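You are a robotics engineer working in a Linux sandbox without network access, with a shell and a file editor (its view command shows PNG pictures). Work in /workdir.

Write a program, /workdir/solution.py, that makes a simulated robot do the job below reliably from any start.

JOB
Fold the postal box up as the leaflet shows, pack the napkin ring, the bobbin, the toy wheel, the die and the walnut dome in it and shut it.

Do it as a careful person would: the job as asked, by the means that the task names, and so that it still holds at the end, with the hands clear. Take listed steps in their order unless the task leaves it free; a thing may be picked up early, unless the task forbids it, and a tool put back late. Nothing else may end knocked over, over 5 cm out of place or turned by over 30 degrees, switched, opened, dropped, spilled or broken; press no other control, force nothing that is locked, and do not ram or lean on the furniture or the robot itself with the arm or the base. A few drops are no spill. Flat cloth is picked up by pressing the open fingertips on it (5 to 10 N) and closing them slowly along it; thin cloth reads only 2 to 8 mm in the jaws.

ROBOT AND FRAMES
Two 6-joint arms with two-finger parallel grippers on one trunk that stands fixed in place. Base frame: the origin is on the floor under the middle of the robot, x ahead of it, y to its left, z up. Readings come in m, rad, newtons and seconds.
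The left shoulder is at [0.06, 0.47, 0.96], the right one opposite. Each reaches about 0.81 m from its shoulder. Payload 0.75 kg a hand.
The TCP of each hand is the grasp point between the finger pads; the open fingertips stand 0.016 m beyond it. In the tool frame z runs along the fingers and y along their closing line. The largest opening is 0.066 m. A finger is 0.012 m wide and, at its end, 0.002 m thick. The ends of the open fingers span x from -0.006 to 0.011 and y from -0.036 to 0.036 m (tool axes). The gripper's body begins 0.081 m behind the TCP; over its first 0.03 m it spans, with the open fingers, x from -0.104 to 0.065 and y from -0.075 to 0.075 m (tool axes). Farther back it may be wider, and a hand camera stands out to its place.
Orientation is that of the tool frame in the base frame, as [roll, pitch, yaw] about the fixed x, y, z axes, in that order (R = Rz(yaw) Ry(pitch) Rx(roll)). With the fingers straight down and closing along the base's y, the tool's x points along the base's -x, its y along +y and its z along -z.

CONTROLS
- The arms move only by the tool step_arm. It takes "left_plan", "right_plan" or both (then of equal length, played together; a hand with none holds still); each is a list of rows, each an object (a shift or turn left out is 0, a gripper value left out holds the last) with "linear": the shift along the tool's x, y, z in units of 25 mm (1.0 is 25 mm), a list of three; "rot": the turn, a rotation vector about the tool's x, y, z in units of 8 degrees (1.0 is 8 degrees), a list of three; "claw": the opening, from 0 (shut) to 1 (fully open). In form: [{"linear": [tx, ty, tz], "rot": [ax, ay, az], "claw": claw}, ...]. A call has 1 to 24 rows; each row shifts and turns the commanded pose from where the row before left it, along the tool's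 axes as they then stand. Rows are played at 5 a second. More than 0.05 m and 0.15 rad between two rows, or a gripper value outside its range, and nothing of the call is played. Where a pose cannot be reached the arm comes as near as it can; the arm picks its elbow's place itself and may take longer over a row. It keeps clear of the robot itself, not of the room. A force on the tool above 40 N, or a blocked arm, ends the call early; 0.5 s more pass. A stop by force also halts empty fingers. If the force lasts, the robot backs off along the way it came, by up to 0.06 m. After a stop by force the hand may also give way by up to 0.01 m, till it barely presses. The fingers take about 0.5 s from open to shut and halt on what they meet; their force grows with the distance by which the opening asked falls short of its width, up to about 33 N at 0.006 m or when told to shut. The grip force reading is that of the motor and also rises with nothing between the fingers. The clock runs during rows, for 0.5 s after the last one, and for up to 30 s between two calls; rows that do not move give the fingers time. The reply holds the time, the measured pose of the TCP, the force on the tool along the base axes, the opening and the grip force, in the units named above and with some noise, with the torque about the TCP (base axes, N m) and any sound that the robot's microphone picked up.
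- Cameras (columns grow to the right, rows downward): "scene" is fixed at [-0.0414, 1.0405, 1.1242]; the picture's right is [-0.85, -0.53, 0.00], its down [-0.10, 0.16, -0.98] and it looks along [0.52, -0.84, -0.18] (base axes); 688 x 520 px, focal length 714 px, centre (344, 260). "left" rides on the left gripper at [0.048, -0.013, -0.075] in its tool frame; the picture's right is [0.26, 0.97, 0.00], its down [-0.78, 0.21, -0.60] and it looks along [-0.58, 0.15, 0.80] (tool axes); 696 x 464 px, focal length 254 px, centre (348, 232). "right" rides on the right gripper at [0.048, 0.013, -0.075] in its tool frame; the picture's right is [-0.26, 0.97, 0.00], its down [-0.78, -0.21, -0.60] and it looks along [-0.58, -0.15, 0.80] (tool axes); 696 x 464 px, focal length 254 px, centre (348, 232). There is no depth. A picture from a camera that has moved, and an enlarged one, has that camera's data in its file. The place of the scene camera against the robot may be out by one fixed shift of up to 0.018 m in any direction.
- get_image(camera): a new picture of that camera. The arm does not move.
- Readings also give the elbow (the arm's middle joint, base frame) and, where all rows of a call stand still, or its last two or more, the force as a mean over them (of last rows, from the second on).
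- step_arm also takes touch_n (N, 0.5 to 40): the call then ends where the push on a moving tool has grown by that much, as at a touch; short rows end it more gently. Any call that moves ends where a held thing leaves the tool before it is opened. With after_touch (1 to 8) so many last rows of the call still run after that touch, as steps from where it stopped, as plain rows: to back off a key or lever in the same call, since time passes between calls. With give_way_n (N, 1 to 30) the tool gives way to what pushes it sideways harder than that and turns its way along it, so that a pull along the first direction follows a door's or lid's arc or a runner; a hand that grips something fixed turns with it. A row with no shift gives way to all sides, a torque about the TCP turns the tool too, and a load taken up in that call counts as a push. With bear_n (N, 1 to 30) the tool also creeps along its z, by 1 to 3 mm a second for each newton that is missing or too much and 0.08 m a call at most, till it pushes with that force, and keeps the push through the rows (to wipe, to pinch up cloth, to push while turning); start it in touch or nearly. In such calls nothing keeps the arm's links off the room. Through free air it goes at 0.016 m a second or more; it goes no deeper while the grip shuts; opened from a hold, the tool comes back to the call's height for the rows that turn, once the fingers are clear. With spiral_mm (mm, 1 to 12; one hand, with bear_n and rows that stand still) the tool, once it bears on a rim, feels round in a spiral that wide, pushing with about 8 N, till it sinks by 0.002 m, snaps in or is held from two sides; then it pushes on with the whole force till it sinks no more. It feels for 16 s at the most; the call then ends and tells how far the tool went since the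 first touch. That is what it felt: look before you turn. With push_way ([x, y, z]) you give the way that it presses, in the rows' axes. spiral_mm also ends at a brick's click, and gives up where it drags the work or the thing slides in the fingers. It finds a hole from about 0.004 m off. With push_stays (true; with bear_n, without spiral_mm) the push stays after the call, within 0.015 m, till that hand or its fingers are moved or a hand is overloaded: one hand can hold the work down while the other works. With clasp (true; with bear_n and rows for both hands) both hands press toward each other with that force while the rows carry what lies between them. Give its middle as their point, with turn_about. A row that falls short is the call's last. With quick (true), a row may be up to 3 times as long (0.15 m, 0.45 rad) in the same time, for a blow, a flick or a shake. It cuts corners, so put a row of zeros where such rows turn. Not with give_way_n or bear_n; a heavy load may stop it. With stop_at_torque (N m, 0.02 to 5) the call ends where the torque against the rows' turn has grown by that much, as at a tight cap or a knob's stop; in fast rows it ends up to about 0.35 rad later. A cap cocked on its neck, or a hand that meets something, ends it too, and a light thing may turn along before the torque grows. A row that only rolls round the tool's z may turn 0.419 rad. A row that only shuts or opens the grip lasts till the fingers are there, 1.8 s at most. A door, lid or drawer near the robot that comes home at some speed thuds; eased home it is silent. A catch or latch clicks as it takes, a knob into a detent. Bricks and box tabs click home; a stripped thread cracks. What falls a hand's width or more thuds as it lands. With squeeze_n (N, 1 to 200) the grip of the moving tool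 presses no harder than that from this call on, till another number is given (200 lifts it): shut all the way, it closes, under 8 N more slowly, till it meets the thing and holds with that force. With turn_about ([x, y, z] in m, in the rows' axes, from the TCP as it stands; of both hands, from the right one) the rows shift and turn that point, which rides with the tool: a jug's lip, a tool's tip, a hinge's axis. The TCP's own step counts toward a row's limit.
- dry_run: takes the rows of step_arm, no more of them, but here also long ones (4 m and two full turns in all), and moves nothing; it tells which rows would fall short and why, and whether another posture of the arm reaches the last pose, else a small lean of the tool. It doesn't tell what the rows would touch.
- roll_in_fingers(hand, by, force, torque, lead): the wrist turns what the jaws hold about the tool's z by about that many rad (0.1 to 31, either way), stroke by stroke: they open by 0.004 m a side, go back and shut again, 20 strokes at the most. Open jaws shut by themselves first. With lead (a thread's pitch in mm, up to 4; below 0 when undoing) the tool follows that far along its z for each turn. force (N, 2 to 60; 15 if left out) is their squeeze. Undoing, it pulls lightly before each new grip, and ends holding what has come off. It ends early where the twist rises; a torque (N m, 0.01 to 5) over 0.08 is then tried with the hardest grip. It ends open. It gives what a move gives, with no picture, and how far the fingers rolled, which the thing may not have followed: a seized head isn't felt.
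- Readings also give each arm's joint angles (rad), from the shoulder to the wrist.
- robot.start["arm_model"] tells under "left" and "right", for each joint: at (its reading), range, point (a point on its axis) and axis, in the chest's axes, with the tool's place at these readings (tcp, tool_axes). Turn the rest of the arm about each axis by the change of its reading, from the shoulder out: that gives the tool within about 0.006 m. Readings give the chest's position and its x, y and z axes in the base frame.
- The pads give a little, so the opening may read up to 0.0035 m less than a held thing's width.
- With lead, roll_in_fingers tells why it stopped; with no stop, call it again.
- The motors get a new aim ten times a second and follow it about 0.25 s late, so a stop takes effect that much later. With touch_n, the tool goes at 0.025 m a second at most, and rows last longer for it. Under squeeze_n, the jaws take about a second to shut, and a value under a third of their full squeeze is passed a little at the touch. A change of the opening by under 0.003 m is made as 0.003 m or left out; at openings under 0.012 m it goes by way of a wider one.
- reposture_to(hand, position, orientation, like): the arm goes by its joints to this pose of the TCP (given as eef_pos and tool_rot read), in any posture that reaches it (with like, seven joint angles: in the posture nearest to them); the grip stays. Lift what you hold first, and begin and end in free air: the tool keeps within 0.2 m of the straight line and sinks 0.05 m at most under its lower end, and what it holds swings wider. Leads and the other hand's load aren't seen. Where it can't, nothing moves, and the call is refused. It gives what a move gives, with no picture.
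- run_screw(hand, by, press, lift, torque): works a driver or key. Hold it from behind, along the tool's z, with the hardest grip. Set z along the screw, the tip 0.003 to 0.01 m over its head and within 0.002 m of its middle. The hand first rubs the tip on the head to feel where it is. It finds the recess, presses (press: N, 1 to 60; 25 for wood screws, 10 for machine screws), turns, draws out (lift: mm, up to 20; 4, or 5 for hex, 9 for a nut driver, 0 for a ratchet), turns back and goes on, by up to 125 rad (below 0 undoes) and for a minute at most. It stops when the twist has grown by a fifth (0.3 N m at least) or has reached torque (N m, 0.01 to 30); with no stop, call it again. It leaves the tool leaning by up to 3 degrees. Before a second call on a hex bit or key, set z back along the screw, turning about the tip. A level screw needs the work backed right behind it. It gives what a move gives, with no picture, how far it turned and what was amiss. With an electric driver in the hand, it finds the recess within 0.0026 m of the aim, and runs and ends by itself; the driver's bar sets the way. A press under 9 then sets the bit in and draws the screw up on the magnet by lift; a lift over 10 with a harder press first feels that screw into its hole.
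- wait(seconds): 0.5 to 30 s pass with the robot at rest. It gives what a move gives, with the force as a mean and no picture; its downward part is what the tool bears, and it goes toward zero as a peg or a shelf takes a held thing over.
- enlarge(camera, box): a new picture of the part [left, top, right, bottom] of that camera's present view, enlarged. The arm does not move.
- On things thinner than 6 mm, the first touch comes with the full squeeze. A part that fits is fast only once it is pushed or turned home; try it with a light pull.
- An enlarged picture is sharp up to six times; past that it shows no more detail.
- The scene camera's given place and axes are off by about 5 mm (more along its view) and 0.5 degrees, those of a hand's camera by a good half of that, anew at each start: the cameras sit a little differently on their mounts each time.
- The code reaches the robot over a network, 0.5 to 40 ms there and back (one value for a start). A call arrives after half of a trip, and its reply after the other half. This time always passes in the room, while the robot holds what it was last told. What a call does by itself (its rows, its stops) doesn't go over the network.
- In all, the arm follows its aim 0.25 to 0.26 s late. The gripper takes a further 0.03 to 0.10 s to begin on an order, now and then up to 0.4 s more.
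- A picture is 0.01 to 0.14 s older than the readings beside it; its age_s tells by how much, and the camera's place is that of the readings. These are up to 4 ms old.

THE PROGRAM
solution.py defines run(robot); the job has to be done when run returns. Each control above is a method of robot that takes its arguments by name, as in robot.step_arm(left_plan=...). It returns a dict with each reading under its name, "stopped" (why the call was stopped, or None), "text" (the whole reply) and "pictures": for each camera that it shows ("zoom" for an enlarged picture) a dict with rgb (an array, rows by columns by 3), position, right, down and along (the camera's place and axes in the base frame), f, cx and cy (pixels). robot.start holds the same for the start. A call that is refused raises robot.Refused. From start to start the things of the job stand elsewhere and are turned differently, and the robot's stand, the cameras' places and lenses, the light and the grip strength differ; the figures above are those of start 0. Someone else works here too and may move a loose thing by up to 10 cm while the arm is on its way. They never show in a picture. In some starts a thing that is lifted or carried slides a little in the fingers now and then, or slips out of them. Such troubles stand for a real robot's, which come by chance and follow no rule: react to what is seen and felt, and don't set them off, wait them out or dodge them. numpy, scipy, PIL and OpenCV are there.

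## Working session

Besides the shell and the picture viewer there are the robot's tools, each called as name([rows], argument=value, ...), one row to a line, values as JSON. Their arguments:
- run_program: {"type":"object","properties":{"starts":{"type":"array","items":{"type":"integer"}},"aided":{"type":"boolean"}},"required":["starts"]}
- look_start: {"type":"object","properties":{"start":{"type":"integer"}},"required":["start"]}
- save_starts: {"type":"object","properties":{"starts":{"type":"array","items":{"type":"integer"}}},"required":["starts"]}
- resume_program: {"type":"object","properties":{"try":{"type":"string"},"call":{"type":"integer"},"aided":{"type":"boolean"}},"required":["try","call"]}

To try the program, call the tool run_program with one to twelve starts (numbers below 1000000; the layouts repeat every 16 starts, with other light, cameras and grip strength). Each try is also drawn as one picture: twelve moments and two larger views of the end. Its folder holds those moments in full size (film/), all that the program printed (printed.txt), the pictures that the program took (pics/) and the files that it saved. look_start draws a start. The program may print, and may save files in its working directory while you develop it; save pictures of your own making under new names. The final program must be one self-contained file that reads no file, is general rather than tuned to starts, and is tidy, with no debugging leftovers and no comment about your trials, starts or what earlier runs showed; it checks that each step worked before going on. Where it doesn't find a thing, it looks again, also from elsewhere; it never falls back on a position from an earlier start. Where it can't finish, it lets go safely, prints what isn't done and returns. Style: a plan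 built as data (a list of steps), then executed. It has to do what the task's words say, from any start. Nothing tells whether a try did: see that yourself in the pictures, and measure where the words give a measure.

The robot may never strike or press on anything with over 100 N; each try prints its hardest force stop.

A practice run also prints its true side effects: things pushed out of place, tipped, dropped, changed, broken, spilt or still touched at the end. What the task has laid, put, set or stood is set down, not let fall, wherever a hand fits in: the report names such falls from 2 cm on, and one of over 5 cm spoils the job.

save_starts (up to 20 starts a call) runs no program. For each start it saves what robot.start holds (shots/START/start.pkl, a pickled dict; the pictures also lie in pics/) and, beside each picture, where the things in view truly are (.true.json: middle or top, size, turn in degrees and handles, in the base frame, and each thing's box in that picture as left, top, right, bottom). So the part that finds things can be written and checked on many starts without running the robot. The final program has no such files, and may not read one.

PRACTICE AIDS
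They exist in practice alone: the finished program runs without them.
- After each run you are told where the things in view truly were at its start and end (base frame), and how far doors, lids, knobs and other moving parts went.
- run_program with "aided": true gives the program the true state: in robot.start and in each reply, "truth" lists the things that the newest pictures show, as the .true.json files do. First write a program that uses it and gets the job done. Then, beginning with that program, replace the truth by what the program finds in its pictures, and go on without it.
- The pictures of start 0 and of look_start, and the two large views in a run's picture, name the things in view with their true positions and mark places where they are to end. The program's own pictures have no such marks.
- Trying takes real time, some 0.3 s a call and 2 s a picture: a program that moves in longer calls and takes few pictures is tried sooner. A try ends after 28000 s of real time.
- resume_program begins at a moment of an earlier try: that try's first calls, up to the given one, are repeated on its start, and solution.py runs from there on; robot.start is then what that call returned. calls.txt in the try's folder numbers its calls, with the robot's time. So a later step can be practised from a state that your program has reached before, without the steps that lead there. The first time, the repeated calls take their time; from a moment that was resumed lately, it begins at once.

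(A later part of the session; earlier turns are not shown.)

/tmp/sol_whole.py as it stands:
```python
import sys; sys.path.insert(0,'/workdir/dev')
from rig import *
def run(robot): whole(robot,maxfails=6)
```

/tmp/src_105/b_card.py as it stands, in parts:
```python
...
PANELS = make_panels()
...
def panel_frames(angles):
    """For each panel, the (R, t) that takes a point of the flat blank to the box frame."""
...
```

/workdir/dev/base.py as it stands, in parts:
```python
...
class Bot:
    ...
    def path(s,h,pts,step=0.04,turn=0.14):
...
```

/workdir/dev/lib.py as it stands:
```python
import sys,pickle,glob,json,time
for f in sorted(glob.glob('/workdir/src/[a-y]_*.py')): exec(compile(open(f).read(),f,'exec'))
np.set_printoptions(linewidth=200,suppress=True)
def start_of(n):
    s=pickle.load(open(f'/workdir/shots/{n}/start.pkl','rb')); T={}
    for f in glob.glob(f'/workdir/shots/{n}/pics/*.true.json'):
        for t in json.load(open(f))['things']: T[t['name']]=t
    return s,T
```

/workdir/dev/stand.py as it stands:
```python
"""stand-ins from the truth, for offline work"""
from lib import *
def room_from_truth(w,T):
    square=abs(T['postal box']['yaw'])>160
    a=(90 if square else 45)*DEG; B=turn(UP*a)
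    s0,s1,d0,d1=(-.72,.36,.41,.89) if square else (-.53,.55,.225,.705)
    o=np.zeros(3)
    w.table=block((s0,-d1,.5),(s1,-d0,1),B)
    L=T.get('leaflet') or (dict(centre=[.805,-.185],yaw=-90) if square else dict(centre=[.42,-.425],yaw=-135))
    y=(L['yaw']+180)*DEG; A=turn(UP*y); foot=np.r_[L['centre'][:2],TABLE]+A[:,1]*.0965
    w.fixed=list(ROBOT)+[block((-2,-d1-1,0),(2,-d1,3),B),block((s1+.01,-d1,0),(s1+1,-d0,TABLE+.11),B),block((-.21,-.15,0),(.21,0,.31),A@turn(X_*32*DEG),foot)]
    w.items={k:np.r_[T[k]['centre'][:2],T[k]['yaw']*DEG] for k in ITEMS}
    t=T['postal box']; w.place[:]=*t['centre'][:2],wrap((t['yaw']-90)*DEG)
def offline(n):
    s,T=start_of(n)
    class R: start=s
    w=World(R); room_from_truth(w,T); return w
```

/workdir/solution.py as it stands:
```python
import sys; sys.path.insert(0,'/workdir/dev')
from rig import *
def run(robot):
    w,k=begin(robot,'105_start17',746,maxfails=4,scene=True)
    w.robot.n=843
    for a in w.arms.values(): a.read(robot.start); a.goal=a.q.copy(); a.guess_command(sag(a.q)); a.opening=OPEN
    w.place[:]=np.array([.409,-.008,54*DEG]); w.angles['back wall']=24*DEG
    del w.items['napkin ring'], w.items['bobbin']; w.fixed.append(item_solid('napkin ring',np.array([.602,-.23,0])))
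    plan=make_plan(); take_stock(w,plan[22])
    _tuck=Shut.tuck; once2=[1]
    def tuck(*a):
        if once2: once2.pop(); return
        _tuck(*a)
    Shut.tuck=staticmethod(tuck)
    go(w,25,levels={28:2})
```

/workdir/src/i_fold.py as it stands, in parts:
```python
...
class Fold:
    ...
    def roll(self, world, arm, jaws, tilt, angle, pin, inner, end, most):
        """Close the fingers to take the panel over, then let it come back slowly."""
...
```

```bash
cd /workdir && sed -n 1,60p src/b_card.py | cut -c1-200; cat > /tmp/r7.py <<'E'
import sys; sys.path.insert(0,'/workdir/dev')
from lib import *
poly=PANELS['right lid wing']['poly']; pts=np.vstack([np.linspace(a,b,30) for a,b in zip(poly,np.roll(poly,1,0))])
print((poly/MM).round())
print('rows back; cols lid; height of the wing over the ear top in the ear plane, mm')
print('   ',*[f'{l:4d}' for l in range(40,91,5)])
for b in range(45,91,5):
    row=[]
    for l in range(40,91,5):
        R,t=panel_frames({'back wall':b*DEG,'lid':l*DEG,'right lid wing':96*DEG})['right lid wing']
        p=(pts@R[:,:2].T+t)/MM
        gap=np.hypot(np.maximum(np.abs(p[:,0]+83.2)-1.5,0),np.maximum(p[:,2]-43,0)).min()
        row.append(gap)
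    print(f'{b:3d}',*[f'{g:4.0f}' for g in row])
E
python /tmp/r7.py
```

```text
# ---------------------------------------------------------------- the blank
# Box frame: origin in the middle of the base, x towards the front wall, y towards the right side.

def make_panels():
    panels = {}

    def add(name, parent, hinge, out, outline):
        out, poly = np.array([*out, 0.0]), np.array(outline, float) * MM
        panels[name] = dict(parent=parent, at=np.array([*hinge, 0]) * MM, out=out, axis=cross(out, UP), poly=poly,
                            slab=np.array([(*corner, z) for corner in poly for z in (-HALF, HALF)]))

    def both(half):
        return half + [(u, -v) for u, v in half[::-1]]

    def one(half, s):
        return [(u, s * v) for u, v in half]

    add("base", None, (0, 0), (1, 0), both([(86.7, 81.5), (-86.6, 81.5)]))
    for s, side in ((1, "right"), (-1, "left")):
        add(f"{side} side", "base", (0, s * 81.5), (0, s),
            one([(83, 81.5), (83, 124.5), (-83, 124.5), (-83, 81.5)], s))
        add(f"{side} front ear", f"{side} side", (83.2, s * 103.5), (1, 0),
            one([(83, 84.7), (138.4, 84.7), (138.4, 112.1), (118, 122.4), (83, 122.4)], s))
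        add(f"{side} back ear", f"{side} side", (-83.2, s * 103.5), (-1, 0),
            one([(-83, 84.7), (-132.3, 84.7), (-132.3, 112.4), (-112.7, 122.5), (-83, 122.5)], s))
    add("front wall", "base", (86.7, 0), (1, 0), both([(86.7, 81.5), (92, 82.7), (129.5, 82.7)]))
    add("wall top", "front wall", (129.5, 0), (1, 0), both([(129.5, 78.8), (136.5, 78.7)]))
    add("inner wall", "wall top", (136.5, 0), (1, 0),
        both([(136.5, 78.6), (176.4, 75.8), (176.4, 62), (179.4, 60), (179.4, 29), (176.4, 27)]))
    add("back wall", "base", (-86.6, 0), (-1, 0), both([(-86.6, 81.6), (-129.7, 81.6)]))
    add("lid", "back wall", (-129.7, 0), (-1, 0), both([(-129.7, 77.5), (-292.4, 77.5)]))
    for s, side in ((1, "right"), (-1, "left")):
        add(f"{side} lid wing", "lid", (-211, s * 77), (0, s),
            one([(-134.6, 77.5), (-136.1, 84.2), (-140.7, 91.2), (-148, 97.6), (-158.1, 104.6), (-173, 112),
                 (-270.9, 112), (-285.1, 77.5)], s))
    add("lid flap", "lid", (-292.4, 0), (-1, 0), both([(-292.4, 72.7), (-326.4, 59.9)]))
    return panels


PANELS = make_panels()
NAMES = list(PANELS)


def carried_by(name):
    """Indices of the panels that move when this one turns."""
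    out = [NAMES.index(name)]
    for other, panel in PANELS.items():
        if panel["parent"] == name:
            out += carried_by(other)
    return out


def make_edge_points(step=3.5 * MM):
    """Points on the panels' outlines in the flat blank, with their outward normals and panel indices."""
    rows = []
    for k, panel in enumerate(PANELS.values()):
        poly, ahead = panel["poly"], np.roll(panel["poly"], -1, 0)
        sense = np.sign((poly[:, 0] * ahead[:, 1] - poly[:, 1] * ahead[:, 0]).sum())
[[-135.   78.]
 [-136.   84.]
 [-141.   91.]
 [-148.   98.]
 [-158.  105.]
 [-173.  112.]
 [-271.  112.]
 [-285.   78.]]
rows back; cols lid; height of the wing over the ear top in the ear plane, mm
      40   45   50   55   60   65   70   75   80   85   90
 45   15   13   10    8    5    2    0    0    0    0    0
 50   12   10    8    5    3    0    0    0    0    0    0
 55   10    7    5    3    0    0    0    0    0    0    0
 60    7    5    3    1    0    0    0    0    0    0    0
 65    5    3    1    0    0    0    0    0    0    0    0
 70    3    1    0    0    0    0    0    0    0    0    0
 75    2    1    0    0    0    0    0    0    0    0    0
 80    1    1    0    0    0    0    0    0    0    0    0
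 85    1    1    0    0    0    0    0    0    0    0    0
 90    3    2    2    1    1    1    1    0    0    0    0
```

```bash
cd /workdir; ls; wc -l src/*.py; cat dev/sol_whole.py; ls runs | tail -5
```

```text
dev
pics
runs
shots
solution.py
src
start0
summ.py
    91 src/a_math.py
    95 src/b_card.py
   238 src/c_vision.py
   302 src/d_arm.py
   156 src/e_space.py
   312 src/f_world.py
   158 src/g_survey.py
   161 src/h_things.py
   269 src/i_fold.py
   663 src/j_two.py
   213 src/k_items.py
   341 src/l_plan.py
    87 src/m_run.py
  3086 total
import sys; sys.path.insert(0,'/workdir/dev')
from rig import *
def run(robot): whole(robot,maxfails=14)
105_start30
106_start17
107_start17
108_start17
109_start17
```

```bash
cd /workdir; cat src/m_run.py; cat dev/build.py
```

```text
# ---------------------------------------------------------------- the job

def make_plan():
    plan = [Fold(f"{side} side", *angles) for side in ("right", "left") for angles in ((24, 30), (55, 68), (84, 89, True))]
    plan += [Ear(f"{side} {end} ear") for end in ("front", "back") for side in ("right", "left")]
    plan += [Fold("inner wall", 16, 21), Bend("inner wall", 40, 54), Fold("inner wall", 74, 84, True)]
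    plan += [Bend("front wall", 13, 21), Lock()]
    plan += [Fold(f"{side} lid wing", *angles) for side in ("right", "left") for angles in ((50, 68), (88, 94, True))]
    plan += [Fold("lid flap", 25, 54, True), Fold("lid flap", 50, 56, True)]
    return plan + [Lift(), Raise(), *map(Pack, ITEMS), Shut(), Home()]


def let_go(world):
    """After a mishap: set down what is carried, open the fingers and lift the hands clear, a pinning hand last."""
    for arm in sorted(world.arms.values(), key=lambda arm: abs(arm.width - 4 * MM) < MM):
        if arm.load:
            put_back(world, arm)
            continue
        p, R = arm.pose()
        if arm.tip()[2] > TABLE + 0.1 and world.gaps(arm.hand, p[None], R[None], arm.width)[0] > 0.01:
            continue
        back = unit(UP - R[:, 2])
        try:
            arm.opening = arm.width if arm.squeeze < 5 else arm.opening
            arm.move([(p + UP * 4 * MM, R)])
            arm.grip(min(OPEN, arm.width + 0.014 * (arm.squeeze > 2)), squeeze_n=200)
            arm.move([(p + back * 0.03, R), (p + back * 0.05 + UP * 0.035, R)], step=12 * MM)
        except (Failed, world.robot.Refused):
            with suppress(Failed, world.robot.Refused):
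                arm.grip(min(OPEN, arm.width + 0.014 * (arm.squeeze > 2)), squeeze_n=200)
                arm.swing(arm.q - [0, 0.2, 0, 0, 0, 0])


def take_stock(world, step):
    """Find out anew how the box and the things lie."""
    let_go(world)
    world.disturbed(15 * MM, 6 * DEG)
    near, far = sorted(HANDS, key=lambda hand: np.linalg.norm(world.arms[hand].tip()[:2] - world.place[:2]))
    world.rest(far)
    world.inspect(near, step.panels)
    if world.items:
        find_items(world, list(world.items))


def carry_out(world, planner, steps):
    """Do the first of these steps, and try again till the pictures show it done."""
    step, tries, unsure = steps[0], 0.0, False
    while unsure or not step.done(world):
        if tries >= step.tries + unsure:
            raise Failed(f"could not {step.what}")
        way = None
        try:
            if unsure:
                take_stock(world, step)
                unsure = False
                continue
            way = planner.prepare(steps)
            if way.role is None:
                world.rest(HANDS[way.hand == "left"])
            step.do(world, way, *[planner] * isinstance(step, Pack))
            tries += 1
        except Exception as trouble:
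            print(f"Trying to {step.what}: {trouble}.")
            note_trouble(world, trouble)
            tries, unsure = tries + getattr(trouble, "weight", 1), True
            if way and not isinstance(trouble, Moved):
                planner.distrust(step, way)


def run(robot):
    world, plan = World(robot), make_plan()
    try:
        survey(world)
        planner = Planner(world)
        while plan:
            carry_out(world, planner, plan)
            del plan[0]
        print("The box is folded, packed and shut.")
    except Exception as trouble:
        print(f"Giving up: {trouble}. Not done: {'; '.join(step.what for step in plan)}.")
        with suppress(Failed, robot.Refused):
            let_go(world)
    for hand in HANDS:
        with suppress(Failed, robot.Refused):
            world.rest(hand)
"""concatenate src into one file without the logging calls"""
import glob,re,ast,sys
text=''.join(open(f).read() for f in sorted(glob.glob('/workdir/src/*.py')))
text=text.replace('measure(self, hand, free, options[0][0])','self.match(hand, View(self.picture(hand)), free)')
lines=text.split('\n'); drop=set()
for node in ast.walk(ast.parse(text)):
    if isinstance(node,ast.Expr) and isinstance(node.value,ast.Call) and isinstance(node.value.func,ast.Name) and node.value.func.id in('note','report','seen','note_room','note_items','note_spot','note_trouble','note_packed'):
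        drop|=set(range(node.lineno-1,node.end_lineno))
text='\n'.join(l for i,l in enumerate(lines) if i not in drop)
tree=ast.parse(text)
assert not re.search(r'\b(note\w*|report|seen|measure)\(',text)
open(sys.argv[1] if len(sys.argv)>1 else '/workdir/solution.py','w').write(text)
print(len(text.split('\n')),'lines; longest',max(map(len,text.split('\n'))))
```

```bash
cd /workdir; cp dev/sol_whole.py solution.py; rm -rf /tmp/src_110; cp -r src /tmp/src_110; cat dev/rig.py | head -120
```

```text
from lib import *
import lib, traceback
from stand import room_from_truth
class Counted:
    """counts the robot's calls so that a try can be resumed at a mark"""
    def __init__(s,robot,n=0): s.r=robot; s.n=n; s.start=robot.start; s.Refused=robot.Refused; s.truth={}; s.clock=0
    def __getattr__(s,k):
        if k.startswith('_'): raise AttributeError(k)
        def call(**o):
            s.n+=1; r=getattr(s.r,k)(**o); s.clock=r.get('clock',s.clock)
            if r.get('pictures'): s.truth={t['name']:t for t in r.get('truth',[])}; TRUE.update(s.truth)
            for l in r['text'].split('\n'):
                if re.search('(?i)sound|microphone|click|thud|crack',l): print('   SOUND',s.n,l[:100])
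            if k=='step_arm' and 'w' in OPT:
                h='left' if 'left_plan' in o else 'right'; a=OPT['w'].arms[h]
                LOG.append(dict(n=s.n,h=h,aim=inverse(h,*a.command),goal=a.goal.copy(),sense=a.sense.copy(),bias=a.bias.copy(),trim=a.trim.copy(),boost=a.boost,rows=len(o[h+'_plan']),r={k:v for k,v in r.items() if k.startswith(h) or k in('stopped','clock')},by=sys._getframe(3).f_code.co_name))
            for key in r:
                if 'out of reach' in key: print('   CLIP',s.n,r[key][:100])
            if r.get('stopped'): print('   STOP',s.n,r['stopped'][:120])
            return r
        return call
LOG=[]; LAST={}; SHOTS=[]; TRUE={}; OPT=dict(level=1,sync=True,scene=False)
def tell(w):
    d={k[11:]:round(t['now']) for k,t in w.robot.truth.items() if 'now' in t}
    for k,t in w.robot.truth.items():
        if k=='postal box': d['box']=(*t['centre'][:2],(t['yaw']-90)%360,t['tilt'])
        if k in ITEMS: d[k]=(*t['centre'],t['tilt'])
    def differs(a,b): return a!=b if np.isscalar(a) or np.isscalar(b) else (np.abs(np.subtract(a,b))>([.0025,.0025,1.5 if a[2]>1 else .002,1.5])).any()
    ch={k:v for k,v in d.items() if differs(LAST.get(k,0),v)}; LAST.update(ch)
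    if ch: print('   T',w.robot.n,str(ch).replace("'",''))
_picture=World.picture
def picture(w,hand):
    pic=_picture(w,hand); n=w.robot.n
    cv2.imwrite(f'p{n:04d}.png',pic['rgb'][...,::-1])
    if hand=='scene': tell(w); return pic
    a=w.arms[hand]
    SHOTS.append(dict(n=n,hand=hand,pic={k:v for k,v in pic.items() if k!='rgb'},cam=w.camera(hand),x=w.x.copy(),P=w.P.copy(),angles=dict(w.angles),q=a.q.copy(),width=a.width,mount=a.mount,travel=a.travel,truth=dict(TRUE),shown=list(w.robot.truth),tag=sys._getframe(1).f_code.co_name,step=OPT.get('step'),items=pickle.loads(pickle.dumps((w.items,w.packed)))))
    tell(w); return pic
World.picture=picture
def true_angles(w): return {**w.angles,**{k[11:]:t['now']*DEG for k,t in TRUE.items() if 'now' in t and k[11:] in PANELS}}
def true_place(): t=TRUE['postal box']; return np.r_[t['centre'][:2],wrap((t['yaw']-90)*DEG)]
def scene_shot(w):
    pic=OPT['scenepic']; c,R=stated_camera(pic); t,B=box_frame(w.place)
    px,d=project(pic,c,R,t+B@(-.04,0,.06)); h=pic['f']*.17/d
    box=[int(max(0,px[0]-h*1.3)),int(max(0,px[1]-h)),int(min(688,px[0]+h*1.3)),int(min(520,px[1]+h))]
    z=w.robot.enlarge(camera='scene',box=box)['pictures']['zoom']; cv2.imwrite(f's{w.robot.n:04d}.png',z['rgb'][...,::-1]); tell(w)
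def note(w,arm,tag,level=1):
    if w is None: print('     ',tag,arm.force.round()); return
    t=[(w.point_in_box(arm.tip(f))/MM).round(1) for f in (1,-1)]; g=arm.pose(arm.goal); p=arm.pose()
    B=box_frame(w.place)[1]
    print(f'  {w.robot.n} {tag}: {arm.hand[0]} tips {t[0]} {t[1]} lag {((g[0]-p[0])@B/MM).round(1)} F {(arm.force@B).round()} w {arm.width/MM:.1f}/{arm.opening/MM:.1f} sq {arm.squeeze:.0f}'.replace('  ',' ').replace('  ',' '))
    if level>1 and OPT['level']>1:
        if OPT['scene']: scene_shot(w)
        else: w.picture(arm.hand)
def report(w,route):
    B=w.table[1]; f=lambda pl:f'{(pl[:2]@B[:2,:2]*[1,-1]).round(3)} {pl[2]/DEG:.0f}'
    pl,ways,ch,_,c=route[0]; way=ways[ch[0]]; way.hand=HANDS[ch[1]]
    print(f'  route from {f(w.place)} ->',f(pl) if (pl!=w.place).any() else 'here',way.hand,f'cost {way.cost:.2f} score {1.3-c**(1/3):.2f}',{k:v for k,v in way.__dict__.items() if k in('most','flip','tilt','grip','top','figures')},(way.jaws.flip,way.jaws.lean) if hasattr(way,'jaws') else '')
def seen(w,hand,fit,free):
    if SHOTS: SHOTS[-1]['free']=list(free)
    if fit is None: print(f'  {w.robot.n} look: no fit'); return
    ta=true_angles(w); x=w.x+fit['gain']@fit['x'][:6]; e=x[36:]-true_place() if TRUE else np.zeros(3)
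    print(f"  {w.robot.n} look {hand[0]} n {fit['count']} good {fit['good']:.2f}{'' if fit['sound'] else ' UNSOUND'} dx {(fit['x'][:3]/MM).round(1)} err {(e[:2]/MM).round(1)} {wrap(e[2])/DEG:.1f}",{k:(round(fit['angles'][k]/DEG),round(ta[k]/DEG) if 'postal box '+k in w.robot.truth else None) for k in free} or '')
def measure(w,hand,free,doubt):
    view=View(w.picture(hand)); print(f'  doubt {doubt:.1f}',end=''); return w.match(hand,view,free)
def note_room(found,angle,before,behind,ends,score,at,heading): print(f'  room angle {angle/DEG:.1f} before {before:.3f} behind {behind:.3f} ends {np.round(ends,2)} leaflet {score:.2f} {at.round(3)} {heading/DEG:.0f}')
def item_error(w,name,at): return ((at[:2]-TRUE[name]['centre'][:2]-(w.place-true_place())[:2])/MM).round(1) if name in TRUE else ''
def note_items(w,fits): print('  items',' '.join(f'{k[:3]} {c:.1f} {s:.2f} {item_error(w,k,at)}' for k,(c,s,at) in fits.items()))
def note_spot(w,name,score,at,costs):
    if SHOTS: SHOTS[-1]['name']=name
    print(f'  {w.robot.n} spot {name} {score:.2f} moved {((at-w.items[name])[:2]/MM).round(1)} err {item_error(w,name,at)}',{k[:3]:round(float(v),1) for k,v in costs.items()})
def note_packed(w,hand,name):
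    was=w.contents().get(name)
    if was is None: print('  NOT BOXED',name); return
    s=Search(w,hand,View(w.picture(hand)),[name]); score,at=s.fit(name,was); SHOTS[-1]['name']=name
    print(f'  {w.robot.n} packed {name} {score:.2f} moved {((at-was)[:2]/MM).round(1)} err {item_error(w,name,at)}')
lib.note_packed=note_packed
_stock=take_stock
def counted_stock(w,step):
    OPT['fails']=OPT.get('fails',0)+1
    if OPT['fails']>OPT.get('maxfails',2): raise SystemExit
    _stock(w,step)
def note_trouble(w,e):
    if not isinstance(e,(Failed,w.robot.Refused)): print('BUG'); traceback.print_exc(file=sys.stdout,limit=-3,chain=False)
lib.note_trouble=note_trouble; lib.take_stock=counted_stock; lib.note_room=note_room; lib.note_items=note_items; lib.note_spot=note_spot
lib.note=note; lib.report=report; lib.seen=seen; lib.measure=measure
def state(w,k):
    d={k:v for k,v in w.__dict__.items() if k not in('robot','arms')}
    return pickle.dumps((d,{h:{k:v for k,v in a.__dict__.items() if k not in('robot','errors','view','other')} for h,a in w.arms.items()},LAST,TRUE,k))
def mark(w,k,extra=''):
    open(f'mark{w.robot.n}.pkl','wb').write(state(w,k)); print('MARK',w.robot.n,f'{w.robot.clock:.0f}s {time.time()-OPT["t0"]:.0f}s  [{k}]',extra); done()
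def begin(robot,run=None,call=0,**opt):
    sys.stdout=open('out.txt','w',buffering=1); OPT.update(opt,t0=time.time())
    w=World(Counted(robot,call)); k=0; OPT['w']=w
    if run:
        d,arms,last,true,k=pickle.load(open(glob.glob(f'/workdir/runs/{run}*/mark{call}.pkl')[0],'rb'))
        w.x[:]=d.pop('x'); w.__dict__.update(d); LAST.update(last); TRUE.update(true)
        for h,a in w.arms.items():
            a.__dict__.update(arms[h])
            if 'doubt' not in arms[h]: a.bias=np.zeros(6); a.doubt[:6,:6]*=2
        pics=pickle.load(open(glob.glob(f'/workdir/runs/{run}*/pics.pkl')[0],'rb'))
    else: pics=robot.start['pictures']; TRUE.update({t['name']:t for t in robot.start.get('truth',[])})
    pickle.dump(pics,open('pics.pkl','wb')); OPT['scenepic']=pics['scene']
    for h,a in w.arms.items(): a.view=View(pics[h]); a.view.hidden=grown(finger_mask(a.view,a,OPEN),12)
    return w,k
def truth_survey(w):
    pics=w.robot.start['pictures']
    for h,a in w.arms.items(): a.mount,g=fit_mount(pics[h],h,a.width); print(h,g)
    room_from_truth(w,TRUE); w.disturbed(.005,.02); w.rest('left'); w.inspect('right'); w.rest('right'); w.inspect('left')
def go(w,k0,k1=99,levels={},plan=None):
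    plan=plan or make_plan(); P=Planner(w)
    try:
        for k in range(k0,min(k1,len(plan))):
            OPT['step']=k; OPT['level']=levels.get(k,1); mark(w,k,plan[k].what); carry_out(w,P,plan[k:])
        mark(w,k+1,'end')
    except (Exception,SystemExit): traceback.print_exc(file=sys.stdout,limit=-3,chain=False)
    finally: done()
def whole(robot,k1=99,levels={},**opt):
    w,k=begin(robot,**opt)
    try: survey(w)
```

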